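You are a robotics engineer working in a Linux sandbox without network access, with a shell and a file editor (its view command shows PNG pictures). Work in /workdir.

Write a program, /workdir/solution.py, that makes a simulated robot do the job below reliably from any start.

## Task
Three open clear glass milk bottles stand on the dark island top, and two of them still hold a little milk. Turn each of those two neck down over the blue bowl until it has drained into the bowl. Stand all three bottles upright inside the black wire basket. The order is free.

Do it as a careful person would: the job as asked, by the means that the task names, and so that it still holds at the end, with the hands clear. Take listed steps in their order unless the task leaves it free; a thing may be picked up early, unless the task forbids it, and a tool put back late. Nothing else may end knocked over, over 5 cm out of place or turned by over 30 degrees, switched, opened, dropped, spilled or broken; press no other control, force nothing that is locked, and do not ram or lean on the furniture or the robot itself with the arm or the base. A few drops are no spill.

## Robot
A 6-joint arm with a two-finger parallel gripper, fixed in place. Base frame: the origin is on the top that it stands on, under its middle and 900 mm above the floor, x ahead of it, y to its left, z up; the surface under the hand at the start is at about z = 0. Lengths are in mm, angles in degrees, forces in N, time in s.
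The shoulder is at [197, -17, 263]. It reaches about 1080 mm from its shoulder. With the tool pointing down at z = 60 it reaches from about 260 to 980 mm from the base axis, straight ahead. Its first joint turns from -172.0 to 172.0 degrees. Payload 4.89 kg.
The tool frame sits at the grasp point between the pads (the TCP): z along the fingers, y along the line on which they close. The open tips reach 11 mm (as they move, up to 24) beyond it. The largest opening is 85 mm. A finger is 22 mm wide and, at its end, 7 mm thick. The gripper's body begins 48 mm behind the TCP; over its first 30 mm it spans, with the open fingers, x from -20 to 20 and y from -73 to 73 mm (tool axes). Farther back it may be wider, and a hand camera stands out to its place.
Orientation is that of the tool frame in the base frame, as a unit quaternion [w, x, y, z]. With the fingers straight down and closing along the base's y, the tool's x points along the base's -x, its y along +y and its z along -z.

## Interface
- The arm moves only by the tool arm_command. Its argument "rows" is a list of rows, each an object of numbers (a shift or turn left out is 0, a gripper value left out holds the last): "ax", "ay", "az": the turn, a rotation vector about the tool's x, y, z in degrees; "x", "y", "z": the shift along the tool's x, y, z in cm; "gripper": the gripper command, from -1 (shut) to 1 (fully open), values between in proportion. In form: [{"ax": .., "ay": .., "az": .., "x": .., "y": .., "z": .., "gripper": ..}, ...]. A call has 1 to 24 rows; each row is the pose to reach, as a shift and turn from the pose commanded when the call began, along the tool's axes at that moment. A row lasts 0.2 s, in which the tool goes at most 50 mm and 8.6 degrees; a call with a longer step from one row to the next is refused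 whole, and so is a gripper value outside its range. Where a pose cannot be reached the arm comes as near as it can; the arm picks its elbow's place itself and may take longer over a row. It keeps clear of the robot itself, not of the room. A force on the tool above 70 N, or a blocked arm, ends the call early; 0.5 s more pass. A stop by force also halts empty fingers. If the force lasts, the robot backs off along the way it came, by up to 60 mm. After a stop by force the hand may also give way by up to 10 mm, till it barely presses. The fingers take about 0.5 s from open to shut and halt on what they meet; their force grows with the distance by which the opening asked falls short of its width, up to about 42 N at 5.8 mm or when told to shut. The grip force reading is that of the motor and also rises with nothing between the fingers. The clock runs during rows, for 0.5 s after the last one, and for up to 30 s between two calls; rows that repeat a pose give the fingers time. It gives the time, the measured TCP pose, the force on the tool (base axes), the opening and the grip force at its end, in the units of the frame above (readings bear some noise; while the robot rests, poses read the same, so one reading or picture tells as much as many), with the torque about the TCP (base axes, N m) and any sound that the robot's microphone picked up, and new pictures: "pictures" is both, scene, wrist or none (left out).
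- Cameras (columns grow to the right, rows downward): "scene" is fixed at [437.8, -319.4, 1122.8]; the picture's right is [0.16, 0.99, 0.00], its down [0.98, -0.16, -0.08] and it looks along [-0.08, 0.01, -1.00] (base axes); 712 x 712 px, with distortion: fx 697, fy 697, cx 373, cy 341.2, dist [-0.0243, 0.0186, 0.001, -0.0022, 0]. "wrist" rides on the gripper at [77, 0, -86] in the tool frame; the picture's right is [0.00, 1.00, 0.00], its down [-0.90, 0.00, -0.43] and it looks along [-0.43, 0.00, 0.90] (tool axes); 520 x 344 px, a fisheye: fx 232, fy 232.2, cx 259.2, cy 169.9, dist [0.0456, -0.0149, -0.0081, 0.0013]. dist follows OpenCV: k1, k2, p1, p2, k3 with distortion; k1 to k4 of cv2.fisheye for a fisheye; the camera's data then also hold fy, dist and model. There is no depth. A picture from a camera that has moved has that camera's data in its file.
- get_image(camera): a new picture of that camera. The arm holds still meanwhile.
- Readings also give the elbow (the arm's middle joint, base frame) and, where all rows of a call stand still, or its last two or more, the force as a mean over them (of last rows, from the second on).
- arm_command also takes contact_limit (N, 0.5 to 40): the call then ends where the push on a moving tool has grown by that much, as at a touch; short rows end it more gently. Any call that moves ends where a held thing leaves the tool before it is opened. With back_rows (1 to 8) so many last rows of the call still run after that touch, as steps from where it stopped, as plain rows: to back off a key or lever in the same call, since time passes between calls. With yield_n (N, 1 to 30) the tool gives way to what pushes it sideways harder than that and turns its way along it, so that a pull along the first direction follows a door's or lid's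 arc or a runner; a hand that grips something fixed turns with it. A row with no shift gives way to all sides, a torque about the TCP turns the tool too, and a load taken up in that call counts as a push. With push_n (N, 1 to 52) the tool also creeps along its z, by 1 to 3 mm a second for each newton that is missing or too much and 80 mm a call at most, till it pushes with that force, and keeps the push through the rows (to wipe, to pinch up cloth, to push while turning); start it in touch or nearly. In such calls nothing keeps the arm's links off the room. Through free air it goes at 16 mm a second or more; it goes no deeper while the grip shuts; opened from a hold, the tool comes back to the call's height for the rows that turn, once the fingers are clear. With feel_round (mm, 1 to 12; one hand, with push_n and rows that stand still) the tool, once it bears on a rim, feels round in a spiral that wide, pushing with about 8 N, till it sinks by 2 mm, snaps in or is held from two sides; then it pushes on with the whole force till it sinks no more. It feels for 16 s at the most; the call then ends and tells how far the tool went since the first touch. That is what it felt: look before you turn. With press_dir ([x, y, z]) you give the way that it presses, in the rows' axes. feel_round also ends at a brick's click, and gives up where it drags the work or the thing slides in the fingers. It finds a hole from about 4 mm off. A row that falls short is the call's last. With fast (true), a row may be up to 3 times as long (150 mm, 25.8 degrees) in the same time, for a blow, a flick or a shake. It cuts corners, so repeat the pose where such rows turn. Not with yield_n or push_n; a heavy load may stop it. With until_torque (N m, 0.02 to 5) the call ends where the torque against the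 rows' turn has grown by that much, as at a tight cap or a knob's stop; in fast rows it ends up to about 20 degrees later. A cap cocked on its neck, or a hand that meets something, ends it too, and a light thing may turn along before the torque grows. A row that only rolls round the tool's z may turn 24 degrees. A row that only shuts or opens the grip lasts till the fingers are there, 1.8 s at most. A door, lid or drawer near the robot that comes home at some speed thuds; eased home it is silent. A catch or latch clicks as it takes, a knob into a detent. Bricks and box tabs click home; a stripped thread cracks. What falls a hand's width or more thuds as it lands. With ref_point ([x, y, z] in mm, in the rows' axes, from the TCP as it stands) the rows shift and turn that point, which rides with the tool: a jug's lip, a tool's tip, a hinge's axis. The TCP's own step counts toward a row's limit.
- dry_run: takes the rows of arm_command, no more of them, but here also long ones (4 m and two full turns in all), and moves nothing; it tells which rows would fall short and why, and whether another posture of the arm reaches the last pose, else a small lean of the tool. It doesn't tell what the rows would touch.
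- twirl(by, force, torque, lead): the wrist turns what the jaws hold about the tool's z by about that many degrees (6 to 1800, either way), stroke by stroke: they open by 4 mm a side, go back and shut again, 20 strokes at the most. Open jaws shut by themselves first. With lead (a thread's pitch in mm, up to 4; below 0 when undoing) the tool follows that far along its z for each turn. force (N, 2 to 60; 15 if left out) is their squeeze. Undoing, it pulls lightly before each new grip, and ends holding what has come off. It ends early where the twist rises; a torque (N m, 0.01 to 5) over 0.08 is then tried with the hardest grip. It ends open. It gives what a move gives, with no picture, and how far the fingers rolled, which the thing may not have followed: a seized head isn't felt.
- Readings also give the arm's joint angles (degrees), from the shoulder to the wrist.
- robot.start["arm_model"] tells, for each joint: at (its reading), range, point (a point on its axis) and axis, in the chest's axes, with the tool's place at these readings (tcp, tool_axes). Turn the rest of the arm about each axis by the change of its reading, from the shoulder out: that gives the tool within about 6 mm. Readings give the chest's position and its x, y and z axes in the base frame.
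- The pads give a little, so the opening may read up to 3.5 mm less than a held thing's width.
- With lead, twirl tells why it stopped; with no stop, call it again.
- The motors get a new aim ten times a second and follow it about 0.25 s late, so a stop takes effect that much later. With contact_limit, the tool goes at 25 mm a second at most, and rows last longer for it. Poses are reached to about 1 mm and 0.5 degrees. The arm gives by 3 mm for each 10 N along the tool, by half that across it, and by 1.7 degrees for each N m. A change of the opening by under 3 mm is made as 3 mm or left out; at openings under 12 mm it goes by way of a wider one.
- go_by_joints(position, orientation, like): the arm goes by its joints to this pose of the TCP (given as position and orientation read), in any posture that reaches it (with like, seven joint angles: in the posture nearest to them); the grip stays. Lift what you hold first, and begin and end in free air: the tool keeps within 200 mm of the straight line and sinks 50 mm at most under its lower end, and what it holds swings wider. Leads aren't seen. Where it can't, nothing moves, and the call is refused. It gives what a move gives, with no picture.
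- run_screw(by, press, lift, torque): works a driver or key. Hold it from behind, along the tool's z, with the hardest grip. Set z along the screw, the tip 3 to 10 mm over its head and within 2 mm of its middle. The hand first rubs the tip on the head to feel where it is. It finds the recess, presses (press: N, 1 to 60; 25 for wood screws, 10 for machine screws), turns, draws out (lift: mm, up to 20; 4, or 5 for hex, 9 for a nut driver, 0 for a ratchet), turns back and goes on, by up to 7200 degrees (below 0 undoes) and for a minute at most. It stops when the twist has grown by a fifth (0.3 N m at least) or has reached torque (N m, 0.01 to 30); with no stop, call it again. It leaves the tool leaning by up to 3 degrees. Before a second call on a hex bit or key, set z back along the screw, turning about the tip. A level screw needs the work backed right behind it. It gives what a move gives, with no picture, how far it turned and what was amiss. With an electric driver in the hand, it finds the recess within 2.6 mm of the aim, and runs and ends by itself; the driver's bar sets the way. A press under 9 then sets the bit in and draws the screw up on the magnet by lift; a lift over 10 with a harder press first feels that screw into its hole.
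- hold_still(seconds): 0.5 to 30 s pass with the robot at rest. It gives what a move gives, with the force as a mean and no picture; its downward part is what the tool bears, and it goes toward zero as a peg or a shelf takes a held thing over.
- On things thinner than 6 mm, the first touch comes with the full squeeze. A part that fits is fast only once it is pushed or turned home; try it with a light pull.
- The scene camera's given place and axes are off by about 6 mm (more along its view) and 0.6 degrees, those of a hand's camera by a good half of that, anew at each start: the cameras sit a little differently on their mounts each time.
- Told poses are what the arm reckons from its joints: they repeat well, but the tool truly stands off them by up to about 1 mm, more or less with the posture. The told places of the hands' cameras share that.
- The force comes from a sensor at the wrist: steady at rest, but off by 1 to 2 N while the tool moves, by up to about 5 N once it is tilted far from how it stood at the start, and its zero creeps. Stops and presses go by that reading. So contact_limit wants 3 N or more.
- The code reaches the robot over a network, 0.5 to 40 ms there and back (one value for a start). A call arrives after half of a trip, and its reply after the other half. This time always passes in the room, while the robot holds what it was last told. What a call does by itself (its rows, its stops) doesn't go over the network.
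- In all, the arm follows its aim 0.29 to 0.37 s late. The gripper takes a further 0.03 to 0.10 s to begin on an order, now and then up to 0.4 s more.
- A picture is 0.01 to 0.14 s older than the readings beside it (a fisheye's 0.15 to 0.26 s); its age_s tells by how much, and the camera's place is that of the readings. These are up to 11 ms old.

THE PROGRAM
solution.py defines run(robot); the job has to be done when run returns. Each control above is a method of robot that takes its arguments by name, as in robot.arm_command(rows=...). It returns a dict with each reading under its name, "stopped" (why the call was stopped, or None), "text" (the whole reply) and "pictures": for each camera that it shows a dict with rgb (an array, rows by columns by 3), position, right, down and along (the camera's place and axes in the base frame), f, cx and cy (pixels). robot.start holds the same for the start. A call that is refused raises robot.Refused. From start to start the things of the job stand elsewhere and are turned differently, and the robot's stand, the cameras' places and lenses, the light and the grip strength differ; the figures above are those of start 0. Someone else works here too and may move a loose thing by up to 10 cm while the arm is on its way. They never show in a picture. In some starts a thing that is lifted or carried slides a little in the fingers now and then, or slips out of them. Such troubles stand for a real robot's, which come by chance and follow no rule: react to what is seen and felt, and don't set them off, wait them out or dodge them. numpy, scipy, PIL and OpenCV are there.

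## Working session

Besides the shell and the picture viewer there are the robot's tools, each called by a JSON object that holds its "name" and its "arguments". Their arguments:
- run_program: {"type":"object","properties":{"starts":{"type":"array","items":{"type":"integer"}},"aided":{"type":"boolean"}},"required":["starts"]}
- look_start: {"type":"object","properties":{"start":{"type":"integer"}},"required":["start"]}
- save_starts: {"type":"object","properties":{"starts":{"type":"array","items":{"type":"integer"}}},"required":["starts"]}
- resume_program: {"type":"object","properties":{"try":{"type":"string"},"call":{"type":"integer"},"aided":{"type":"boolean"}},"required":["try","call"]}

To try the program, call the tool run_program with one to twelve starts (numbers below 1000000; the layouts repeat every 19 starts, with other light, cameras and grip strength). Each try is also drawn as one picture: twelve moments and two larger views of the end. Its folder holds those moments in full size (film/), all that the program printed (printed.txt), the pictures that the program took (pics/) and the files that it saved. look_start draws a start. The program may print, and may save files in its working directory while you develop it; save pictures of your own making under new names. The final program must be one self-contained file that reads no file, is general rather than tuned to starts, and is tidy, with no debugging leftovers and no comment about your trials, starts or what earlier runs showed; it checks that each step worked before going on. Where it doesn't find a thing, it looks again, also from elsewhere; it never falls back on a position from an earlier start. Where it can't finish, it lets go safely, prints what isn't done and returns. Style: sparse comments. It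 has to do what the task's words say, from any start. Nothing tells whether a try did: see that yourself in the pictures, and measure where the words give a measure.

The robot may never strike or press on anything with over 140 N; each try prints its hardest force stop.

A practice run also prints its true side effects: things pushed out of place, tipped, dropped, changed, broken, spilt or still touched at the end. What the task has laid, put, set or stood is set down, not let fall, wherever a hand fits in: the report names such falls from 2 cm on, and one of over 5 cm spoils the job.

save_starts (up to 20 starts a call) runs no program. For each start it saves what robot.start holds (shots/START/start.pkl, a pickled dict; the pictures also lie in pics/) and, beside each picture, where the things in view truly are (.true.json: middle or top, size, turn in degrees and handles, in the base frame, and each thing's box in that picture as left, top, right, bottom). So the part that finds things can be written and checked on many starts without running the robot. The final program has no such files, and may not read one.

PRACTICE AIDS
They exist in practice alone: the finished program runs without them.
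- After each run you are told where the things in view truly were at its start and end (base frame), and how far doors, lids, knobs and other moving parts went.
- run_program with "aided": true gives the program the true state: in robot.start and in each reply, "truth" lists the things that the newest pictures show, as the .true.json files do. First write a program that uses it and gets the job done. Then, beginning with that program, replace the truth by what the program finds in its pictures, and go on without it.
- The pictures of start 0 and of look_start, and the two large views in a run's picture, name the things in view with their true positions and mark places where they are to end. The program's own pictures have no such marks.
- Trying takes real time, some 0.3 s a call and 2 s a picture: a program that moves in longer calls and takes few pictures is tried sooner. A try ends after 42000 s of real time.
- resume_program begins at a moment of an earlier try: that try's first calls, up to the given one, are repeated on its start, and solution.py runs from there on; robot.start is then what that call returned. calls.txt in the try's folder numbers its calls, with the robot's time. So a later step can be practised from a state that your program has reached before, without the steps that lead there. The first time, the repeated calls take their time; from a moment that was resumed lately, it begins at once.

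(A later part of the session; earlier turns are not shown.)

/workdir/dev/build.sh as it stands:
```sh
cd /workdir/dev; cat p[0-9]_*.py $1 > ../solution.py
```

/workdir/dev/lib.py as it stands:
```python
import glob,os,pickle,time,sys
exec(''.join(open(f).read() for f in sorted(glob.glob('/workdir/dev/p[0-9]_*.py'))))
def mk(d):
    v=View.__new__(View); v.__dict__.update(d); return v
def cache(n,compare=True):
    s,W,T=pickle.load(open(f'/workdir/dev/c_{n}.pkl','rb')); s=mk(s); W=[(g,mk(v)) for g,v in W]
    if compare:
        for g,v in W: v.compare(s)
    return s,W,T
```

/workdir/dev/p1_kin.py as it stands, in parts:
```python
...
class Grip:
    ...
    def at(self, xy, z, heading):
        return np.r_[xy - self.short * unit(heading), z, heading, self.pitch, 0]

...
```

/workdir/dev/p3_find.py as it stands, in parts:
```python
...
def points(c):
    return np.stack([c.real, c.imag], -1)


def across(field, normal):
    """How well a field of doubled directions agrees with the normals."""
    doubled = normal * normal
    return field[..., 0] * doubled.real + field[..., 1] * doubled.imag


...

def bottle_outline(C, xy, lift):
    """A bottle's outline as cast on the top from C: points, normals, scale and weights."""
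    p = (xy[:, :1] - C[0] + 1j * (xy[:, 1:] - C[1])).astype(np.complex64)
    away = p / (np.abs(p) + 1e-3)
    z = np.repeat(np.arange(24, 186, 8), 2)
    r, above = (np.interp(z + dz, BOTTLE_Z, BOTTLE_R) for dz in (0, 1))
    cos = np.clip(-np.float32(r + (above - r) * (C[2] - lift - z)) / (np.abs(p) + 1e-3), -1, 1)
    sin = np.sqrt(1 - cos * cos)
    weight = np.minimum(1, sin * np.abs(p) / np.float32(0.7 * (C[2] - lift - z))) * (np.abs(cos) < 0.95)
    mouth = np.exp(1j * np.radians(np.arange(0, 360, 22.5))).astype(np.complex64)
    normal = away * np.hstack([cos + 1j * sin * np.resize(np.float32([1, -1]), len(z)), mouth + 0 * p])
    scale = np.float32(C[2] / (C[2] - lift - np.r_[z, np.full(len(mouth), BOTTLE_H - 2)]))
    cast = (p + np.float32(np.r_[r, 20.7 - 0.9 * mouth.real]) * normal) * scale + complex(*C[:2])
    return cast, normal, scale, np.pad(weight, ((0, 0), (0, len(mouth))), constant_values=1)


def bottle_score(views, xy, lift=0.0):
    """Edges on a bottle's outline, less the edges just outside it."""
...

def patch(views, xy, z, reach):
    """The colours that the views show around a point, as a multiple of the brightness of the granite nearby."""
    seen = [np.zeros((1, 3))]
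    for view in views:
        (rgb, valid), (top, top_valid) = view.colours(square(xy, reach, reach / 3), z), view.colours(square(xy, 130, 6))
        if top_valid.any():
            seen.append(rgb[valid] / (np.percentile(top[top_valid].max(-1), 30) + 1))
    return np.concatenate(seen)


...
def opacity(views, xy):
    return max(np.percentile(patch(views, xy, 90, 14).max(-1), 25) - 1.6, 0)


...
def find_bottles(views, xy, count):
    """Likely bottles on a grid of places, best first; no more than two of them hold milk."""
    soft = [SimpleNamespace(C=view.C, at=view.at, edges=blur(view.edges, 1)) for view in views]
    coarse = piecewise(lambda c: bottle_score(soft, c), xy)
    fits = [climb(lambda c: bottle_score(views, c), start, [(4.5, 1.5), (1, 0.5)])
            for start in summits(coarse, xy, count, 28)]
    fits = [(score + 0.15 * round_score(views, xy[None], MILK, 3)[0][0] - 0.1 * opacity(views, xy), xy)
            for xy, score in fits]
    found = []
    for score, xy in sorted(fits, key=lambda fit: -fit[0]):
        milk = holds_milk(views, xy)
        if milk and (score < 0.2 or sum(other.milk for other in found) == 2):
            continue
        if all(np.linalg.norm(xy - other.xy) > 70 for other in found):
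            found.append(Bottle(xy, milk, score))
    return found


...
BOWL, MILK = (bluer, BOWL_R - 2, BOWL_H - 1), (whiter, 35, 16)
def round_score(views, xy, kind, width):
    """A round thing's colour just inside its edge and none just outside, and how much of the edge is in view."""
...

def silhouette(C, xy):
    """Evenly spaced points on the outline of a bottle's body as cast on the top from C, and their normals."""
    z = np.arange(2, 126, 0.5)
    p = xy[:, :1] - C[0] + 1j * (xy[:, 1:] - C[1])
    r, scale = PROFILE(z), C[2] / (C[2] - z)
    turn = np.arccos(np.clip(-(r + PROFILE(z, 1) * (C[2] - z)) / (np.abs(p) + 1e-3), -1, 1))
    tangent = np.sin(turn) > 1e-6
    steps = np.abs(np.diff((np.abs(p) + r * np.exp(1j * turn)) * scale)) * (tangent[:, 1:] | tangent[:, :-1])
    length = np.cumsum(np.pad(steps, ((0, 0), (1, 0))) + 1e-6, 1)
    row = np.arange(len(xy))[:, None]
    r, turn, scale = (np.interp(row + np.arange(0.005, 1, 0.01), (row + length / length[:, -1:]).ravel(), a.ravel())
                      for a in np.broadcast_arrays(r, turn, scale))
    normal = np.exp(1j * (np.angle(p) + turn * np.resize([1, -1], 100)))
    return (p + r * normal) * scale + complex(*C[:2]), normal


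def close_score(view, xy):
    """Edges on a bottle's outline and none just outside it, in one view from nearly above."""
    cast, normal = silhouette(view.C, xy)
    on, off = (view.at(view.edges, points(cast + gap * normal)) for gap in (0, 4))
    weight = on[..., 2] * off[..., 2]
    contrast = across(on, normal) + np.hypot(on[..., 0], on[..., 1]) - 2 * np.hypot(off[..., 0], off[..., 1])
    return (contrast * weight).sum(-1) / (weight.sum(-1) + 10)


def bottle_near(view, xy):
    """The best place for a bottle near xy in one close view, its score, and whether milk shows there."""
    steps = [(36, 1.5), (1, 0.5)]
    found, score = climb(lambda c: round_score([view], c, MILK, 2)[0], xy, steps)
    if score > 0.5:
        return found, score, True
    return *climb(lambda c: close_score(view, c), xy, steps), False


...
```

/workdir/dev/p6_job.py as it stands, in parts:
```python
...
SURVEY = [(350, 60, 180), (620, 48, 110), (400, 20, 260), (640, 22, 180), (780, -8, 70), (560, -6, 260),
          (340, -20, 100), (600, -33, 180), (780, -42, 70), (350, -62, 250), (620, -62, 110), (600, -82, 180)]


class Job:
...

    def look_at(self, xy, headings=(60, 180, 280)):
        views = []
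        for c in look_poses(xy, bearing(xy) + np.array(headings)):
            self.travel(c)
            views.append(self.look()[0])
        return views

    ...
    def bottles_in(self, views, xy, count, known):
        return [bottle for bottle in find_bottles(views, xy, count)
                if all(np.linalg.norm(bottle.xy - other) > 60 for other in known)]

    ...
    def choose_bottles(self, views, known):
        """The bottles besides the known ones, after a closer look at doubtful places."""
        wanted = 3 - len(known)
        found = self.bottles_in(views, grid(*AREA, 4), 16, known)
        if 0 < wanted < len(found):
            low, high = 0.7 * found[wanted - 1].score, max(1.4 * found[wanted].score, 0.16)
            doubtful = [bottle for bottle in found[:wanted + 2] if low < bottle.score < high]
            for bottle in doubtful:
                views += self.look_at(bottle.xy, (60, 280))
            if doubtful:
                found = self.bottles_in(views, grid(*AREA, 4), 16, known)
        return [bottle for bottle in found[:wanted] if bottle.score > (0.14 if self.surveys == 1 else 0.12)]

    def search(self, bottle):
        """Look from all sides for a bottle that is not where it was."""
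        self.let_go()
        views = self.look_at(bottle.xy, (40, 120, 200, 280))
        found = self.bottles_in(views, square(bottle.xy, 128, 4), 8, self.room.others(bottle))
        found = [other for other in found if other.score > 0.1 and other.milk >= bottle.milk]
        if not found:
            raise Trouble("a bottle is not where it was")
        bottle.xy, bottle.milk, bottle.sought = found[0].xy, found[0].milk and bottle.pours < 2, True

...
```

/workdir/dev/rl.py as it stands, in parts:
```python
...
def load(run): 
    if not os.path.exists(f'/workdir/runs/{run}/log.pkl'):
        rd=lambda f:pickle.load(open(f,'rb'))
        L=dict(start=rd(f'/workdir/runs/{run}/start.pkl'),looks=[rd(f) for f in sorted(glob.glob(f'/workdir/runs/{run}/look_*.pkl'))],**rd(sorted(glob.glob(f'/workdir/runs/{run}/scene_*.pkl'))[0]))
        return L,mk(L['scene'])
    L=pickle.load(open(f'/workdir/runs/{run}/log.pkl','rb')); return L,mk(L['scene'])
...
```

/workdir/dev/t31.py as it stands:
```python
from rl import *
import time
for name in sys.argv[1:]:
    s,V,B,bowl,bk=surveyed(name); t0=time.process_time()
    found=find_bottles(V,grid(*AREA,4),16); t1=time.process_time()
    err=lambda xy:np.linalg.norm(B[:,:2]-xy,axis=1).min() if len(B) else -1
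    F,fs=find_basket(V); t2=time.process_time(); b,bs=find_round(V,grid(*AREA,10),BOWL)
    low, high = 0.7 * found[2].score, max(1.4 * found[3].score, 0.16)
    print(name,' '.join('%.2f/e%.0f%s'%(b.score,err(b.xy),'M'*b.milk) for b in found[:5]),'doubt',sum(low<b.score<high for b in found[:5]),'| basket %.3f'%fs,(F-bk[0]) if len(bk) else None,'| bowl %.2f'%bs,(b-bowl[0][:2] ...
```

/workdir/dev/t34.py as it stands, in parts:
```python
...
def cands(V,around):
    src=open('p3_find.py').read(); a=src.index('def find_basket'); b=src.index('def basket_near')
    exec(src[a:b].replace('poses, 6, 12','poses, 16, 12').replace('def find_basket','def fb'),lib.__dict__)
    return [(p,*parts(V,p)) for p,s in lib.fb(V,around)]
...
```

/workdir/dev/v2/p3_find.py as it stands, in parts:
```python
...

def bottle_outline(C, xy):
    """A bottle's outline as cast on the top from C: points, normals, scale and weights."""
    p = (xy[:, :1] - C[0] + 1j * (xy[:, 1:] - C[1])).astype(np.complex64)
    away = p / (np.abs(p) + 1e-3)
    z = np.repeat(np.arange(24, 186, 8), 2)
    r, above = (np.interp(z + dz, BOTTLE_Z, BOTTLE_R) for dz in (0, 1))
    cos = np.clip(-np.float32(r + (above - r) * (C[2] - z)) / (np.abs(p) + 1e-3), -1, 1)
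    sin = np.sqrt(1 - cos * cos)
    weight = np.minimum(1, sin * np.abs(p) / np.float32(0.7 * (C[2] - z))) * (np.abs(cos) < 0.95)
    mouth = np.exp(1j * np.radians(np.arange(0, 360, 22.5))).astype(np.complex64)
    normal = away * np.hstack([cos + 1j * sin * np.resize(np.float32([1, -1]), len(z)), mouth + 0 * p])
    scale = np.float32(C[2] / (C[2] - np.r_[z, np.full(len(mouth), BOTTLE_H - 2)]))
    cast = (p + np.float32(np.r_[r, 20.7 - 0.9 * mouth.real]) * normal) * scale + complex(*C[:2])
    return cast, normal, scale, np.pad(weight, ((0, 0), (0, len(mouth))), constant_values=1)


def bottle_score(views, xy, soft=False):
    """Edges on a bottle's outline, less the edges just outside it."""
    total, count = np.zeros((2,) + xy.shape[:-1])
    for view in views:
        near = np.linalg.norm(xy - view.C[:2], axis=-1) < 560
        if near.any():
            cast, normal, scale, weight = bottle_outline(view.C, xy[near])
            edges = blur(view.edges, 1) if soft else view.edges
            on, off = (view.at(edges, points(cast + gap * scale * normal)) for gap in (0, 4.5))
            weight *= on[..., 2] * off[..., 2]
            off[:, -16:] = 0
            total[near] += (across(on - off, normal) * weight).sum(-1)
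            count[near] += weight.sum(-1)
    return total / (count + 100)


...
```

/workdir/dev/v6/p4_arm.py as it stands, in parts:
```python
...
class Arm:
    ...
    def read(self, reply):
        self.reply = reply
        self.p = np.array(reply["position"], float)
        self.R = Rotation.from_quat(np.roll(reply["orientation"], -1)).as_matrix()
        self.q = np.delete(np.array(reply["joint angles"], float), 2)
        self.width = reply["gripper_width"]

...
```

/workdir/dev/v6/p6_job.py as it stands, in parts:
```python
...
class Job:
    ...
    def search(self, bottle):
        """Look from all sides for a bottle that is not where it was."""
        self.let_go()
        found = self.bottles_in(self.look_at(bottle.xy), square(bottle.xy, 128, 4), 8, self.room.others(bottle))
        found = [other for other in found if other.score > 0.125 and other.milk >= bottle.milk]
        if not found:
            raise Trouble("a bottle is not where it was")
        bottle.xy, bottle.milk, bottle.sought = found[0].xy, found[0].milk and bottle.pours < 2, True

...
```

```bash
cd /workdir/dev; cat > t57.py <<'E'
import pickle,numpy as np
D=sum((pickle.load(open(f,'rb')) for f in('ca.pkl','cb.pkl')),[])
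for tag in('look_over','search','verify'):
    for n in range(3):
      for k in (0,0.2,0.4,0.8,100):
        if k==0 and n: continue
        f=lambda d:(d[5]+k*d[8][n])/(k if k>10 else 1)
        T=sorted(f(d) for d in D if d[1]==tag and d[6]<7 and not d[4] and d[7]==(tag=='verify')); F=sorted((f(d) for d in D if d[1]==tag and d[6]>30),reverse=True)
        M=sorted(f(d) for d in D if d[1]==tag and d[6]<7 and d[4])
        print(tag,n,k,'true',len(T),np.round(T[:5],2),'false',np.round(F[:6],2),'milk',np.round(M[:2],2))
E
python t57.py
```

```text
look_over 0 0 true 42 [0.12 0.13 0.14 0.14 0.15] false [0.17 0.16 0.16 0.16 0.15 0.15] milk [0.24 0.25]
look_over 0 0.2 true 42 [0.15 0.16 0.17 0.18 0.2 ] false [0.15 0.15 0.15 0.15 0.14 0.14] milk [0.23 0.25]
look_over 0 0.4 true 42 [0.17 0.19 0.19 0.21 0.24] false [0.17 0.15 0.15 0.15 0.15 0.14] milk [0.22 0.24]
look_over 0 0.8 true 42 [0.22 0.23 0.25 0.26 0.31] false [0.26 0.17 0.16 0.15 0.15 0.14] milk [0.19 0.22]
look_over 0 100 true 42 [0.12 0.12 0.13 0.17 0.18] false [0.22 0.22 0.17 0.14 0.12 0.11] milk [-0.08 -0.04]
look_over 1 0.2 true 42 [0.16 0.16 0.17 0.18 0.2 ] false [0.17 0.16 0.16 0.14 0.14 0.13] milk [0.24 0.25]
look_over 1 0.4 true 42 [0.19 0.19 0.21 0.22 0.26] false [0.22 0.19 0.19 0.18 0.15 0.15] milk [0.22 0.24]
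look_over 1 0.8 true 42 [0.23 0.24 0.25 0.31 0.37] false [0.34 0.28 0.28 0.23 0.21 0.18] milk [0.2  0.21]
look_over 1 100 true 42 [0.11 0.12 0.14 0.24 0.25] false [0.29 0.25 0.24 0.16 0.16 0.14] milk [-0.06 -0.05]
look_over 2 0.2 true 42 [0.16 0.16 0.17 0.2  0.2 ] false [0.2  0.18 0.18 0.17 0.17 0.14] milk [0.25 0.26]
look_over 2 0.4 true 42 [0.19 0.19 0.21 0.25 0.25] false [0.27 0.25 0.23 0.19 0.19 0.18] milk [0.24 0.25]
look_over 2 0.8 true 42 [0.23 0.26 0.3  0.34 0.34] false [0.41 0.38 0.32 0.28 0.26 0.25] milk [0.24 0.25]
look_over 2 100 true 42 [0.11 0.17 0.2  0.22 0.23] false [0.36 0.33 0.24 0.24 0.23 0.19] milk [-0.01 -0.01]
search 0 0 true 12 [0.1  0.11 0.12 0.13 0.14] false [0.14 0.13 0.12 0.12 0.12 0.11] milk [0.25 0.25]
search 0 0.2 true 12 [0.15 0.15 0.2  0.21 0.22] false [0.14 0.13 0.12 0.1  0.1  0.09] milk [0.28 0.28]
search 0 0.4 true 12 [0.19 0.21 0.27 0.28 0.28] false [0.15 0.14 0.13 0.09 0.07 0.07] milk [0.31 0.31]
search 0 0.8 true 12 [0.27 0.31 0.38 0.4  0.41] false [0.19 0.15 0.13 0.1  0.07 0.07] milk [0.34 0.37]
search 0 100 true 12 [0.21 0.25 0.26 0.32 0.33] false [ 0.22  0.12  0.05  0.02  0.   -0.  ] milk [0.07 0.12]
search 1 0.2 true 12 [0.15 0.15 0.2  0.21 0.22] false [0.12 0.1  0.1  0.09 0.09 0.09] milk [0.28 0.29]
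search 1 0.4 true 12 [0.19 0.21 0.27 0.28 0.28] false [0.09 0.09 0.07 0.07 0.07 0.07] milk [0.3  0.31]
search 1 0.8 true 12 [0.27 0.31 0.38 0.4  0.41] false [0.06 0.05 0.04 0.04 0.04 0.04] milk [0.32 0.34]
search 1 100 true 12 [0.21 0.25 0.26 0.32 0.33] false [ 0.13  0.05 -0.02 -0.04 -0.05 -0.05] milk [0.05 0.07]
search 2 0.2 true 12 [0.15 0.15 0.2  0.21 0.22] false [0.12 0.1  0.1  0.09 0.09 0.09] milk [0.28 0.29]
search 2 0.4 true 12 [0.19 0.21 0.27 0.28 0.28] false [0.09 0.09 0.07 0.07 0.07 0.07] milk [0.3  0.31]
search 2 0.8 true 12 [0.27 0.31 0.38 0.4  0.41] false [0.06 0.05 0.04 0.04 0.04 0.04] milk [0.32 0.34]
search 2 100 true 12 [0.21 0.25 0.26 0.32 0.33] false [ 0.13  0.05 -0.02 -0.04 -0.05 -0.05] milk [0.05 0.07]
verify 0 0 true 29 [0.08 0.08 0.09 0.09 0.09] false [0.13 0.12 0.12 0.11 0.11 0.11] milk []
verify 0 0.2 true 29 [0.05 0.06 0.07 0.08 0.08] false [0.1  0.09 0.08 0.08 0.08 0.08] milk []
verify 0 0.4 true 29 [0.02 0.02 0.04 0.06 0.07] false [0.1  0.07 0.07 0.07 0.06 0.06] milk []
verify 0 0.8 true 29 [-0.06 -0.05 -0.03  0.01  0.02] false [0.1  0.06 0.06 0.05 0.05 0.05] milk []
verify 0 100 true 29 [-0.19 -0.18 -0.18 -0.16 -0.13] false [ 0.19  0.    0.   -0.01 -0.02 -0.02] milk []
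verify 1 0.2 true 29 [0.05 0.06 0.07 0.08 0.08] false [0.1  0.09 0.08 0.08 0.08 0.08] milk []
verify 1 0.4 true 29 [0.02 0.02 0.04 0.06 0.07] false [0.1  0.07 0.07 0.06 0.06 0.05] milk []
verify 1 0.8 true 29 [-0.06 -0.05 -0.03  0.01  0.02] false [0.1  0.05 0.05 0.03 0.03 0.03] milk []
verify 1 100 true 29 [-0.19 -0.18 -0.18 -0.16 -0.13] false [ 0.19  0.   -0.02 -0.03 -0.05 -0.05] milk []
verify 2 0.2 true 29 [0.05 0.06 0.07 0.08 0.08] false [0.1  0.09 0.08 0.08 0.08 0.08] milk []
verify 2 0.4 true 29 [0.02 0.02 0.04 0.06 0.07] false [0.1  0.07 0.07 0.06 0.06 0.05] milk []
verify 2 0.8 true 29 [-0.06 -0.05 -0.03  0.01  0.02] false [0.1  0.05 0.05 0.03 0.03 0.01] milk []
verify 2 100 true 29 [-0.19 -0.18 -0.18 -0.16 -0.13] false [ 0.01  0.01  0.   -0.02 -0.03 -0.05] milk []
```

```bash
cd /workdir/dev; cat > t58.py <<'E'
import pickle,numpy as np,itertools
np.set_printoptions(precision=2,suppress=True)
D=sum((pickle.load(open(f,'rb')) for f in('ca.pkl','cb.pkl')),[])
f=lambda d,k=.3,n=1:d[5]+k*d[8][n]
S=[d for d in D if d[1]=='look_over']
for d in sorted((d for d in S if d[6]<7 and not d[4] and not d[7]),key=f)[:7]+sorted((d for d in S if d[6]>30),key=f)[-9:]+sorted((d for d in S if d[6]<7 and d[4]),key=f)[:4]: print(d[0],d[2],d[3],d[4],'%.2f e%.0f'%d[5:7],np.array(d[8]),'%.2f'%f(d))
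for n,k in itertools.product(range(3),(0,.15,.25,.35,.5)):
    R=[]
    for key,g in itertools.groupby(S,lambda d:(d[0],d[2])):
        g=[d for d in g if not d[7]]; t=[f(d,k,n) for d in g if d[6]<7 and not (key[1]==0 and 0)]; fa=[f(d,k,n) for d in g if d[6]>30]
        if t: R.append(min(t)-max(fa))
    print(n,k,np.sort(R)[:8])
E
python t58.py
```

```text
020_start16 87 [ 858. -313.] False 0.13 e3 [0.17 0.14 0.16] 0.17
019_start14 57 [ 394.5 -575.5] False 0.14 e3 [0.11 0.11 0.11] 0.18
020_start16 40 [440.5 -81. ] False 0.16 e2 [0.12 0.12 0.23] 0.19
020_start13 40 [ 389.5 -631.5] False 0.12 e4 [0.12 0.24 0.22] 0.20
019_start9 71 [510.5 -40.5] False 0.14 e2 [0.33 0.28 0.26] 0.23
020_start17 62 [ 390. -673.] False 0.17 e1 [0.26 0.25 0.2 ] 0.25
020_start13 40 [ 306. -212.] False 0.17 e0 [0.17 0.28 0.28] 0.25
020_start16 40 [1033.5 -488.5] False 0.09 e248 [0.   0.12 0.07] 0.13
019_start5 41 [661.5 -79.5] False 0.11 e290 [0.08 0.09 0.09] 0.13
020_start16 87 [1035.  -488.5] False 0.10 e249 [0.   0.14 0.06] 0.14
019_start9 0 [ 537.5 -904.5] False 0.14 e594 [ 0.    0.01 -0.07] 0.14
019_start1 0 [ 872. -323.] False 0.17 e594 [-0.31 -0.04  0.04] 0.15
020_start18 20 [632.5 306. ] False 0.08 e176 [0.22 0.25 0.23] 0.16
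020_start17 62 [84.5 43. ] False 0.09 e361 [0.   0.24 0.24] 0.16
020_start4 35 [663. -81.] False 0.14 e96 [0.02 0.11 0.11] 0.18
019_start5 0 [ 43.  -36.5] False 0.10 e393 [0.   0.29 0.19] 0.19
019_start4 0 [567. -64.] True 0.25 e2 [-0.08 -0.07 -0.01] 0.23
020_start4 0 [568. -67.] True 0.26 e1 [-0.05 -0.05 -0.01] 0.24
019_start9 28 [549.  -45.5] True 0.24 e0 [0.04 0.05 0.08] 0.26
020_start4 35 [568.5 -68. ] True 0.30 e2 [-0.01 -0.03 -0.01] 0.29
0 0 [-0.01  0.01  0.01  0.02  0.03  0.05  0.05  0.05]
0 0.15 [0.01 0.03 0.07 0.09 0.1  0.11 0.12 0.13]
0 0.25 [0.03 0.04 0.1  0.12 0.14 0.15 0.15 0.15]
0 0.35 [0.05 0.06 0.11 0.13 0.14 0.15 0.15 0.18]
0 0.5 [0.07 0.07 0.12 0.13 0.14 0.14 0.16 0.19]
1 0 [-0.01  0.01  0.01  0.02  0.03  0.05  0.05  0.05]
1 0.15 [0.03 0.06 0.09 0.09 0.09 0.1  0.11 0.12]
1 0.25 [0.03 0.07 0.09 0.11 0.12 0.13 0.13 0.15]
1 0.35 [0.03 0.07 0.09 0.11 0.13 0.14 0.15 0.15]
1 0.5 [0.03 0.07 0.09 0.09 0.13 0.14 0.15 0.15]
2 0 [-0.01  0.01  0.01  0.02  0.03  0.05  0.05  0.05]
2 0.15 [0.03 0.07 0.08 0.08 0.09 0.09 0.1  0.1 ]
2 0.25 [0.06 0.07 0.08 0.1  0.11 0.13 0.13 0.13]
2 0.35 [0.07 0.07 0.08 0.12 0.12 0.12 0.14 0.16]
2 0.5 [0.07 0.08 0.09 0.1  0.14 0.15 0.16 0.16]
```

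```bash
cd /workdir/dev; python - <<'E'
def sub(f,a,b):
    s=open(f).read(); assert s.count(a)==1,(f,a,s.count(a)); open(f,'w').write(s.replace(a,b))
s=open('p3_find.py').read()
a=s.index('def silhouette('); b=s.index('def bottle_near(')
block=s[a:b]; s=s[:a]+s[b:]
block=block[:block.index('def close_score(')]+'''def body_score(views, xy):
    """Edges on the outline of a bottle's body and foot, and none just outside it."""
    total = count = 0
    for view in views:
        cast, normal = silhouette(view.C, xy)
        on, off = (view.at(view.edges, points(cast + gap * normal)) for gap in (0, 4))
        weight = on[..., 2] * off[..., 2]
        contrast = across(on, normal) + np.hypot(on[..., 0], on[..., 1]) - 2 * np.hypot(off[..., 0], off[..., 1])
        total, count = total + (contrast * weight).sum(-1), count + weight.sum(-1)
    return total / (count + 10 * len(views))


'''
a=s.index('def patch('); s=s[:a]+block+s[a:]
open('p3_find.py','w').write(s)
sub('p3_find.py','close_score(view, c)','body_score([view], c)')
sub('p3_find.py','''    fits = [(score + 0.15 * round_score(views, xy[None], MILK, 3)[0][0] - 0.1 * opacity(views, xy), xy)
            for xy, score in fits]
    found = []
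    for score, xy in sorted(fits, key=lambda fit: -fit[0]):
''','''    places, scores = map(np.array, zip(*fits))
    scores += 0.3 * body_score(views, places) + 0.15 * round_score(views, places, MILK, 3)[0]
    scores -= [0.1 * opacity(views, xy) for xy in places]
    found = []
    for xy, score in sorted(zip(places, scores), key=lambda fit: -fit[1]):
''')
sub('p6_job.py','if bottle.score > (0.14 if self.surveys == 1 else 0.12)]','if bottle.score > FAINTEST]')
sub('p6_job.py','other.score > 0.1 and','other.score > FAINTEST and')
sub('p6_job.py','max(1.4 * found[wanted].score, 0.16)','max(1.4 * found[wanted].score, 0.2)')
sub('p6_job.py','''(620, -62, 110), (600, -82, 180)]
''','''(620, -62, 110), (600, -82, 180)]
FAINTEST = 0.14  # the least score that counts as a bottle
''')
sub('p6_job.py','headings=(60, 180, 280)','headings=(40, 120, 200, 280)')
sub('p6_job.py','''        views = self.look_at(bottle.xy, (40, 120, 200, 280))
        found = self.bottles_in(views, square''','''        found = self.bottles_in(self.look_at(bottle.xy), square''')
sub('t31.py','0.16)','0.2)')
E
export OMP_NUM_THREADS=1; (python t31.py $(seq 19 37) > o1.txt 2>&1; python t31.py $(cd ../runs; ls -d 017_* 018_*) >> o1.txt 2>&1) & 
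python t56.py ca.pkl $(cd ../runs; ls -d 020_*); python t56.py cb.pkl $(cd ../runs; ls -d 019_*); wait; cut -c1-90 o1.txt; python t57.py | grep ' 0 0 true'; python t58.py | grep '^0 0 '
```

```text
19 0.37/e2M 0.33/e2M 0.29/e0 0.04/e192 0.04/e437 doubt 0 | basket 0.092 [  2.   0. 179.] |
20 0.46/e1M 0.39/e0M 0.35/e0 0.10/e178 0.09/e537 doubt 0 | basket 0.089 [ -0.5  -1.  180. 
21 0.46/e1M 0.40/e0M 0.31/e1 0.06/e223 0.04/e417 doubt 0 | basket 0.122 [  0.  -1. 180.] |
22 0.52/e1 0.49/e0M 0.48/e0M 0.11/e352 0.09/e360 doubt 0 | basket 0.143 [  0.    0.  180.5
23 0.36/e2M 0.32/e1M 0.30/e2 0.07/e275 0.06/e97 doubt 0 | basket 0.089 [  1.   -0.5 178.5]
24 0.43/e2M 0.42/e1M 0.36/e0 0.07/e159 0.06/e189 doubt 0 | basket 0.102 [  0.5  -1.  179.5
25 0.39/e0M 0.35/e2M 0.29/e1 0.04/e139 0.04/e466 doubt 0 | basket 0.100 [  1.   0. 179.] |
26 0.41/e0M 0.41/e0M 0.35/e2 0.08/e496 0.04/e542 doubt 0 | basket 0.123 [ -0.5  -1.  179.5
27 0.45/e0M 0.41/e1M 0.30/e0 0.14/e560 0.09/e415 doubt 0 | basket 0.115 [  0.5   0.  179. 
28 0.44/e0M 0.40/e1 0.40/e2M 0.10/e243 0.08/e114 doubt 0 | basket 0.056 [ 3.  -1.  -0.5] |
29 0.47/e1M 0.39/e2M 0.33/e2 0.08/e167 0.05/e201 doubt 0 | basket 0.113 [ -1.   -1.5 178.5
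30 0.50/e1M 0.45/e1M 0.35/e1 0.17/e608 0.08/e432 doubt 0 | basket 0.121 [  0.    0.  179.5
31 0.42/e2M 0.41/e1 0.39/e1M 0.05/e139 0.05/e150 doubt 0 | basket 0.104 [  0.   -1.  178.5
32 0.37/e1M 0.36/e0M 0.30/e1 0.12/e316 0.05/e463 doubt 0 | basket 0.086 [  1.   -0.5 180. 
33 0.51/e1 0.41/e0M 0.31/e1M 0.10/e150 0.06/e691 doubt 0 | basket 0.118 [  0.    0.  179.5
34 0.46/e0M 0.43/e1M 0.40/e1 0.04/e199 0.04/e125 doubt 0 | basket 0.124 [ -0.5   0.  180. 
35 0.43/e0 0.41/e1M 0.39/e0M 0.07/e539 0.06/e465 doubt 0 | basket 0.070 [  0.5   0.5 180. 
36 0.35/e1M 0.34/e1 0.29/e2M 0.10/e470 0.04/e128 doubt 0 | basket 0.064 [  0.5  -1.5 179.5
37 0.50/e0M 0.46/e0M 0.43/e0 0.13/e142 0.12/e492 doubt 0 | basket 0.080 [ -1.5  -0.5 179. 
017_start40 0.43/e-1M 0.35/e-1M 0.26/e-1 0.07/e-1 0.07/e-1 doubt 0 | basket 0.092 None | b
017_start50 0.43/e-1M 0.40/e-1M 0.38/e-1 0.10/e-1 0.09/e-1 doubt 0 | basket 0.117 None | b
017_start51 0.43/e-1M 0.43/e-1M 0.34/e-1 0.11/e-1 0.05/e-1 doubt 0 | basket 0.115 None | b
017_start52 0.53/e-1 0.39/e-1M 0.35/e-1M 0.09/e-1 0.07/e-1 doubt 0 | basket 0.124 None | b
017_start53 0.41/e-1M 0.38/e-1M 0.35/e-1 0.13/e-1 0.05/e-1 doubt 0 | basket 0.111 None | b
017_start54 0.47/e-1M 0.44/e-1 0.43/e-1M 0.14/e-1 0.10/e-1 doubt 0 | basket 0.060 None | b
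017_start55 0.55/e-1M 0.46/e-1M 0.39/e-1 0.09/e-1 0.04/e-1 doubt 0 | basket 0.099 None | b
017_start56 0.45/e-1M 0.42/e-1M 0.37/e-1 0.13/e-1 0.11/e-1 doubt 0 | basket 0.067 None | b
018_start0 0.42/e0M 0.38/e1M 0.34/e1 0.10/e376 0.06/e501 doubt 0 | basket 0.113 [ -0.5   0
018_start1 0.49/e0M 0.39/e0M 0.38/e1 0.16/e594 0.16/e676 doubt 0 | basket 0.086 [ -0.5   0
018_start3 0.49/e0 0.48/e0M 0.41/e1M 0.11/e355 0.11/e184 doubt 0 | basket 0.131 [  0.5   0
018_start51 0.41/e1M 0.41/e1M 0.34/e0 0.13/e584 0.10/e469 doubt 0 | basket 0.109 [  0.   -
018_start56 0.46/e1M 0.41/e2M 0.36/e0 0.12/e143 0.06/e572 doubt 0 | basket 0.068 [  0.  -1
018_start6 0.39/e2M 0.39/e2M 0.34/e2 0.05/e222 0.05/e277 doubt 0 | basket 0.093 [  1.   -1
018_start7 0.44/e0M 0.43/e0M 0.37/e1 0.07/e582 0.01/e496 doubt 0 | basket 0.104 [ -0.5  -0
018_start8 0.43/e1M 0.31/e2M 0.31/e0 0.08/e413 0.05/e339 doubt 0 | basket 0.113 [  0.5  -0
look_over 0 0 true 42 [0.17 0.17 0.18 0.21 0.22] false [0.19 0.18 0.18 0.17 0.15 0.14] milk [0.25 0.26]
search 0 0 true 12 [0.17 0.18 0.24 0.25 0.26] false [0.11 0.1  0.1  0.08 0.08 0.08] milk [0.3 0.3]
verify 0 0 true 29 [0.03 0.03 0.06 0.07 0.08] false [0.1  0.08 0.07 0.07 0.07 0.06] milk []
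0 0 [0.07 0.1  0.1  0.12 0.13 0.13 0.13 0.13]
```

```bash
cd /workdir/dev; export OMP_NUM_THREADS=1; (python stress.py 1 2 19 20 21 22 23 24 25 26 27 > o1.txt 2>&1 &); python stress.py 1 2 28 29 30 31 32 33 34 35 36 37 > o2.txt 2>&1; sleep 20; cat o1.txt o2.txt
```

```text
19 119 1[  1.7 -40. ] t 266 gap 30 in 3 
20 120 1[-0.2 34. ] t 255 gap 9 in 3 
21 121 1[ 22.9 -45.4] t 260 gap 30 in 3 
22 122 - t 253 gap 28 in 3 
23 123 0[-92.   -7.5] t 251 gap 27 in 3 
24 124 - t 245 gap 20 in 3 
25 125 1[-49.8  41.1] t 254 gap 0 in 3 
26 126 1[ 15.2 -33.9] t 262 gap 0 in 3 
27 127 2[-44.7 -26.5] t 264 gap -4 in 3 
28 128 2[-57.6  25.6] t 247 gap 3 in 3 
29 129 2[ 37.2 -27.7] t 260 gap 0 in 3 
30 130 2[-12.2  33.3] t 258 gap 3 in 3 
31 131 1[-70.6 -14.5] t 254 gap 3 in 3 
32 132 - t 261 gap 2 in 3 
33 133 2[-45.5 -29.3] t 254 gap 11 in 3 
34 134 - t 258 gap 3 in 3 
35 135 1[ 40.3 -29. ] t 263 gap 16 in 3 
36 136 - t 260 gap 13 in 3 
37 137 1[-44.2  21.8] t 260 gap 14 in 3 
```

```bash
cd /workdir/dev; sh build.sh; awk 'length>120{print FNR": "length}' ../solution.py; sed -n '/^def bottle_score/,/^def bluer/p' ../solution.py; sed -n '/-- job$/,$p' ../solution.py
```

```text
def bottle_score(views, xy, lift=0.0):
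    """Edges on a bottle's outline, less the edges just outside it."""
    total, count = np.zeros((2,) + xy.shape[:-1])
    for view in views:
        near = np.linalg.norm(xy - view.C[:2], axis=-1) < 560
        if near.any():
            cast, normal, scale, weight = bottle_outline(view.C, xy[near], lift)
            on, off = (view.at(view.edges, points(cast + gap * scale * normal)) for gap in (0, 4.5))
            weight *= on[..., 2] * off[..., 2]
            off[:, -16:] = 0
            total[near] += (across(on - off, normal) * weight).sum(-1)
            count[near] += weight.sum(-1)
    return total / (count + 100)


def silhouette(C, xy):
    """Evenly spaced points on the outline of a bottle's body as cast on the top from C, and their normals."""
    z = np.arange(2, 126, 0.5)
    p = xy[:, :1] - C[0] + 1j * (xy[:, 1:] - C[1])
    r, scale = PROFILE(z), C[2] / (C[2] - z)
    turn = np.arccos(np.clip(-(r + PROFILE(z, 1) * (C[2] - z)) / (np.abs(p) + 1e-3), -1, 1))
    tangent = np.sin(turn) > 1e-6
    steps = np.abs(np.diff((np.abs(p) + r * np.exp(1j * turn)) * scale)) * (tangent[:, 1:] | tangent[:, :-1])
    length = np.cumsum(np.pad(steps, ((0, 0), (1, 0))) + 1e-6, 1)
    row = np.arange(len(xy))[:, None]
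    r, turn, scale = (np.interp(row + np.arange(0.005, 1, 0.01), (row + length / length[:, -1:]).ravel(), a.ravel())
                      for a in np.broadcast_arrays(r, turn, scale))
    normal = np.exp(1j * (np.angle(p) + turn * np.resize([1, -1], 100)))
    return (p + r * normal) * scale + complex(*C[:2]), normal


def body_score(views, xy):
    """Edges on the outline of a bottle's body and foot, and none just outside it."""
    total = count = 0
    for view in views:
        cast, normal = silhouette(view.C, xy)
        on, off = (view.at(view.edges, points(cast + gap * normal)) for gap in (0, 4))
        weight = on[..., 2] * off[..., 2]
        contrast = across(on, normal) + np.hypot(on[..., 0], on[..., 1]) - 2 * np.hypot(off[..., 0], off[..., 1])
        total, count = total + (contrast * weight).sum(-1), count + weight.sum(-1)
    return total / (count + 10 * len(views))


def patch(views, xy, z, reach):
    """The colours that the views show around a point, as a multiple of the brightness of the granite nearby."""
    seen = [np.zeros((1, 3))]
    for view in views:
        (rgb, valid), (top, top_valid) = view.colours(square(xy, reach, reach / 3), z), view.colours(square(xy, 130, 6))
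        if top_valid.any():
            seen.append(rgb[valid] / (np.percentile(top[top_valid].max(-1), 30) + 1))
    return np.concatenate(seen)


def holds_milk(views, xy):
    return np.percentile(patch(views, xy, 9, 16).min(-1), 35) > 1.7


def opacity(views, xy):
    return max(np.percentile(patch(views, xy, 90, 14).max(-1), 25) - 1.6, 0)


class Bottle:
    def __init__(self, xy, milk, score):
        self.xy, self.milk, self.score = xy, bool(milk), score
        self.handled = self.sought = False
        self.pours = self.regrips = 0


def find_bottles(views, xy, count):
    """Likely bottles on a grid of places, best first; no more than two of them hold milk."""
    soft = [SimpleNamespace(C=view.C, at=view.at, edges=blur(view.edges, 1)) for view in views]
    coarse = piecewise(lambda c: bottle_score(soft, c), xy)
    fits = [climb(lambda c: bottle_score(views, c), start, [(4.5, 1.5), (1, 0.5)])
            for start in summits(coarse, xy, count, 28)]
    places, scores = map(np.array, zip(*fits))
    scores += 0.3 * body_score(views, places) + 0.15 * round_score(views, places, MILK, 3)[0]
    scores -= [0.1 * opacity(views, xy) for xy in places]
    found = []
    for xy, score in sorted(zip(places, scores), key=lambda fit: -fit[1]):
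        milk = holds_milk(views, xy)
        if milk and (score < 0.2 or sum(other.milk for other in found) == 2):
            continue
        if all(np.linalg.norm(xy - other.xy) > 70 for other in found):
            found.append(Bottle(xy, milk, score))
    return found


def bluer(a, b):
# ------------------------------------------------------------------------ job

# The wrist camera's distance from the arm's axis, its bearing, and the hand's heading from that bearing
SURVEY = [(350, 60, 180), (620, 48, 110), (400, 20, 260), (640, 22, 180), (780, -8, 70), (560, -6, 260),
          (340, -20, 100), (600, -33, 180), (780, -42, 70), (350, -62, 250), (620, -62, 110), (600, -82, 180)]
FAINTEST = 0.14  # the least score that counts as a bottle


class Job:
    def __init__(self, robot):
        self.arm = Arm(robot)
        self.scene = View(robot.start["pictures"]["scene"], self.arm.q)
        self.mount = self.room = self.held = self.grip = None
        self.surveys, self.blocked = 0, []

    # Moving

    def check_hold(self):
        if self.held and self.arm.width < 30:
            self.held = self.grip = None
            raise Slipped("a bottle slipped out of the fingers")

    def move(self, path, **options):
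        stopped = self.arm.follow(*path, **options)
        self.check_hold()
        if stopped or np.linalg.norm(self.arm.p - path[0][-1]) > 10:
            raise Trouble(f"the arm did not get there ({stopped})")

    def plumb(self, z):
        p, R = self.arm.aim
        return np.array([[p[0], p[1], z]]), R[None]

    def lower(self, z, step=5):
        """Go straight down to z; tells whether a touch ended it."""
        touched = self.arm.follow(*self.plumb(z), step=step, contact_limit=4.5)
        self.check_hold()
        return bool(touched)

    def rise(self):
        """Go straight up to where the hand, or what it holds, is above the things."""
        for z, step in ((HOVER_Z, 15), (self.grip.z + LIFT if self.held else TRAVEL_Z, 30)):
            if self.arm.p[2] < z - 5:
                self.move(self.plumb(z), step=step)

    def travel(self, c):
        """Take the empty hand to a pose, above everything."""
        paths = travel_paths(self.arm.q, inverse(*pose(c)))
        options = [(path_cost((p[6:], R[6:]), OPEN_HAND) + 12 * i, (p, R)) for i, (p, R) in enumerate(paths)]
        self.move(cheapest(options, "for the arm"))

    def here(self):
        p, R = self.arm.aim
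        return np.r_[p, heading_of(R), self.grip.pitch, 0]

    def carry(self, c):
        options = [(path_cost(path, self.grip.balls, self.room, self.room.others(self.held)) + 5 * i, path)
                   for i, path in enumerate(carry_paths(self.here(), c))]
        self.move(cheapest(options, "to carry the bottle"), step=36, turn=6)

    def let_go(self):
        self.held = self.grip = None
        self.arm.set_opening(85)
        self.rise()

    # Looking

    def look(self, pictures="wrist"):
        """The wrist camera's view and, if asked for, the scene camera's."""
        self.arm.stay(pictures=pictures)
        shots = self.arm.reply["pictures"]
        views = [View(shots[name], self.arm.q, self.grip) for name in ("wrist", "scene") if name in shots]
        for view in views[1:]:
            view.C, view.R = self.scene.C, self.scene.R
            merge(self.scene, view)
        if self.mount is not None:
            register(self.scene, views[0], self.mount)
            views[0].compare(self.scene)
        return views

    def look_at(self, xy, headings=(40, 120, 200, 280)):
        views = []
        for c in look_poses(xy, bearing(xy) + np.array(headings)):
            self.travel(c)
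            views.append(self.look()[0])
        return views

    def look_over(self):
        """Views of the whole top, from a little elsewhere each time."""
        turn = (0, 8, 4)[self.surveys % 3]
        self.surveys += 1
        views = []
        for i, (r, angle, heading) in enumerate(SURVEY):
            self.travel(camera_pose(AXIS[:2] + r * unit(angle + turn), 450, angle + turn + heading, 64.5))
            views.append(self.look("both" if i in (0, 1, 9, 11) else "wrist")[0])
        if self.mount is None:
            self.mount = calibrate(self.scene, views)
        for view in views:
            view.compare(self.scene)
        return views

    def bottles_in(self, views, xy, count, known):
        return [bottle for bottle in find_bottles(views, xy, count)
                if all(np.linalg.norm(bottle.xy - other) > 60 for other in known)]

    def survey(self):
        """Find the bowl, the basket and the bottles that don't yet stand in it."""
        views = self.look_over()
        bowl, bowl_fit = find_round(views, grid(*AREA, 10), BOWL)
        basket, basket_fit = find_basket(views)
        if basket_fit < 0.06:
            views += self.look_at(basket[:2])
            basket, basket_fit = find_basket(views)
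        if bowl_fit < 0.35 or basket_fit < 0.035:
            raise Trouble("the bowl or the basket was not found")
        stood = []
        if self.room:
            self.room.move_basket(basket)
            stood = [bottle for bottle in self.room.bottles if self.room.in_basket(bottle.xy)]
        bottles = stood + self.choose_bottles(views, [bottle.xy for bottle in stood])
        if len(bottles) < 3 and self.surveys < 3:
            raise Trouble("a bottle was not found")
        self.room = Room(self.scene, views, bottles, bowl, basket)

    def choose_bottles(self, views, known):
        """The bottles besides the known ones, after a closer look at doubtful places."""
        wanted = 3 - len(known)
        found = self.bottles_in(views, grid(*AREA, 4), 16, known)
        if 0 < wanted < len(found):
            low, high = 0.7 * found[wanted - 1].score, max(1.4 * found[wanted].score, 0.2)
            doubtful = [bottle for bottle in found[:wanted + 2] if low < bottle.score < high]
            for bottle in doubtful:
                views += self.look_at(bottle.xy, (60, 280))
            if doubtful:
                found = self.bottles_in(views, grid(*AREA, 4), 16, known)
        return [bottle for bottle in found[:wanted] if bottle.score > FAINTEST]

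    def search(self, bottle):
        """Look from all sides for a bottle that is not where it was."""
        self.let_go()
        found = self.bottles_in(self.look_at(bottle.xy), square(bottle.xy, 128, 4), 8, self.room.others(bottle))
        found = [other for other in found if other.score > FAINTEST and other.milk >= bottle.milk]
        if not found:
            raise Trouble("a bottle is not where it was")
        bottle.xy, bottle.milk, bottle.sought = found[0].xy, found[0].milk and bottle.pours < 2, True

    def watch(self, views):
        """Follow the bowl and the standing bottles with milk; tells whether someone has moved any."""
        room = self.room
        bowl = moved_to(views, room.bowl, BOWL, 0.4)
        moved, room.bowl = bowl is not room.bowl, bowl
        for bottle in room.bottles:
            if bottle.milk and bottle is not self.held:
                xy = moved_to(views, bottle.xy, MILK, 0.6)
                free = all(np.linalg.norm(xy - other) > 60 for other in room.others(bottle) + [bowl])
                if xy is not bottle.xy and free and holds_milk(views, xy):
                    moved, bottle.xy = True, xy
        return moved

    def bottle_stays(self, bottle):
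        """Check from close above that the bottle is where and as it was thought to be; if not, note what is so."""
        views = self.look()
        if self.watch(views):
            return False
        xy, score, milk = bottle_near(views[0], bottle.xy)
        off = np.linalg.norm(xy - bottle.xy)
        if score < (0.5 if off > 5 else 0.22) or milk < bottle.milk:
            self.search(bottle)
            return False
        if off > 5 or bottle.handled:
            bottle.xy = xy
        if milk > bottle.milk and bottle.pours < 2:
            bottle.milk = True
            return False
        return off < 14

    def between_fingers(self, bottle):
        xy, score, milk = bottle_near(self.look()[0], bottle.xy)
        return milk >= bottle.milk and (score < 0.45 or np.linalg.norm(xy - bottle.xy) < 8)

    # Handling

    def shut(self, grip):
        """Shut the fingers; tells whether they hold something as wide as they should."""
        self.arm.set_opening(0)
        return abs(self.arm.width - grip.width) < 6

    def pick(self, bottle, grip):
        just_seen, bottle.sought = bottle.sought, False
        heading = cheapest([reach(self.room, grip, bottle.xy, self.room.others(bottle))], "to a bottle")
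        self.travel(grip.peek(bottle.xy, TRAVEL_Z, heading))
        self.move(self.plumb(HOVER_Z), step=25)
        if not (just_seen or self.bottle_stays(bottle)):
            return self.rise()
        self.move(pose([grip.at(bottle.xy, HOVER_Z, heading)]), step=15)
        if self.lower(grip.z) or not (just_seen or self.between_fingers(bottle)) or not self.shut(grip):
            if just_seen:
                raise Trouble("a bottle is not where it was seen")
            return self.search(bottle)
        self.held, self.grip, bottle.handled = bottle, grip, True
        try:
            slid = self.lift()
        except Slipped:
            return self.let_go()
        if slid and bottle.regrips < 5:
            bottle.regrips += 1
            return self.set_down(bottle.xy, 0, LIFT)
        forget(self.scene, bottle.xy)
        self.watch(self.look("both"))

    def lift(self):
        """Lift the bottle to carrying height; tells whether it is seen or felt to have slid in the fingers."""
        grip, views = self.grip, []
        for z in (LIFT - 100, LIFT - 50, LIFT):
            self.move(self.plumb(grip.z + z), step=15)
            views += self.look()
        return slide(views, grip, self.arm.p + self.arm.R @ grip.on_axis(0)) > 9 or abs(self.arm.width - grip.width) > 6

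    def pour(self, top, path):
        """Roll the bottle neck down, slowly while the milk runs, unless the bowl has been moved."""
        self.move(pose(between(np.vstack([top, path[:ASLANT + 1]]), 4)), step=20, turn=3.5)
        if self.watch(self.look("both")):
            return
        self.move(pose(between(path[ASLANT:BRINK + 1], 4)), step=20, turn=3.5)
        views = self.look("both")
        if round_score(views, self.room.bowl[None], BOWL, 6)[0][0] < 0.3:
            if self.watch(views):
                return
            raise Trouble("the bowl is not where it was")
        self.move(pose(between(path[BRINK:DRAINED + 1], 4)), step=6, turn=0.9)
        self.move(pose(between(path[DRAINED:], 4)), step=10, turn=3)
        self.arm.stay(15)
        self.held.milk = False
        self.held.pours += 1

    def drain(self):
        """Carry the bottle over the bowl, pour, and turn it upright again."""
        top, path = cheapest(pours(self.room, self.room.others(self.held)), "to pour")
        self.carry(top)
        try:
            self.pour(top, path)
        finally:
            stops = np.vstack([top, path])
            p, R = pose(stops)
            away = np.linalg.norm(p - self.arm.p, axis=1) + 200 * np.linalg.norm(R - self.arm.R, axis=(1, 2))
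            self.arm.follow(*pose(between(stops[away.argmin()::-1], 4)), step=25, turn=5)
        self.check_hold()

    def set_down(self, xy, floor, play):
        """Lower the bottle till it stands, at most play higher than expected, and let go."""
        level = self.grip.z + floor
        touched = self.lower(level + 18) or self.lower(level - 30, step=2)
        if not touched or self.arm.p[2] > level + play:
            self.blocked.append(xy)
            raise Trouble("a bottle found no footing")
        self.held.xy = xy
        self.let_go()

    def set_aside(self):
        self.watch(self.look("both"))
        xy, heading = free_spot(self.room, self.grip, self.held.xy, self.room.others(self.held) + self.blocked)
        self.carry(self.grip.at(xy, self.grip.z + LIFT, heading))
        self.set_down(xy, 0, self.grip.play)

    def stand_in_basket(self):
        xy, heading = next_slot(self.room, self.room.others(self.held))
        self.carry(NECK.at(xy, NECK.z + LIFT, heading))
        check_basket(self.look(), self.room.basket)
        if self.lower(NECK.z + 130):
            raise Trouble("something is in the way over the basket")
        check_basket(self.look(), self.room.basket)
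        self.set_down(xy, BASKET_FLOOR, NECK.play)

    def step(self):
        if not self.held:
            self.pick(*next_bottle(self.room))
        elif self.grip is BODY and self.held.milk:
            self.drain()
        elif self.grip is BODY or self.held.milk:
            self.set_aside()
        else:
            self.stand_in_basket()

    def verify(self):
        """Look at the basket, and strike the bottles that don't stand in it off the list."""
        room = self.room
        views = self.look_at(room.basket[:2])
        check_basket(views, room.basket)
        room.bottles = [bottle for bottle in room.bottles
                        if climb(lambda c: bottle_score(views, c), bottle.xy, [(12, 1.5)])[1] > 0.045]
        if len(room.bottles) < 3:
            raise Trouble("not all three bottles are seen in the basket")

    def clear_hand(self):
        """Get the hand up and empty, with any bottle stood on the top."""
        for _ in range(4):
            try:
                self.arm.stay()
                self.check_hold()
                if self.held:
                    self.rise()
                    self.set_aside()
                return self.let_go()
            except Trouble as trouble:
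                print(f"While letting go: {trouble}.")

    def report(self):
        if not self.room:
            return print("Not done: no bottle is drained or in the basket.")
        bottles, waiting = self.room.bottles, self.room.waiting()
        print(f"Not done: {3 - len(bottles) + len(waiting)} of the bottles are not in the basket, "
              f"{sum(bottle.milk for bottle in bottles)} hold milk and {3 - len(bottles)} were not found."
              + (" One is still in the hand, for want of a place to stand it." if self.held else ""))

    def do(self):
        steps = iter(range(50))
        for _ in range(6):
            try:
                self.survey()
                for _ in steps:
                    if not (self.held or self.room.waiting()):
                        return self.verify()
                    self.step()
                break
            except Trouble as trouble:
                print(f"Looking afresh: {trouble}.")
                self.clear_hand()
                if self.held:
                    break
        self.clear_hand()
        self.report()


def run(robot):
    Job(robot).do()
```

```bash
cd /workdir/dev; python - <<'E'
s=open('p3_find.py').read()
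for a,b in [('def bottle_outline(C, xy, lift):','def bottle_outline(C, xy):'),('C[2] - lift - ','C[2] - '),('def bottle_score(views, xy, lift=0.0):','def bottle_score(views, xy):'),('xy[near], lift)','xy[near])')]:
    assert a in s,a; s=s.replace(a,b)
open('p3_find.py','w').write(s)
E
grep -n lift p3_find.py; python t31.py 19 30 | cut -c1-100; sh build.sh; mkdir -p v7; cp p[0-9]_*.py v7/; tail -4 ../solution.py; grep -n -i -E "pickle|truth|open\(|note\(" ../solution.py; md5sum ../solution.py
```

```text
19 0.37/e2M 0.33/e2M 0.29/e0 0.04/e192 0.04/e437 doubt 0 | basket 0.092 [  2.   0. 179.] | bowl 0.68
30 0.50/e1M 0.45/e1M 0.35/e1 0.17/e608 0.08/e432 doubt 0 | basket 0.121 [  0.    0.  179.5] | bowl 0


def run(robot):
    Job(robot).do()
3953f27f3ebf43499efb6f960f1c1216  ../solution.py
```

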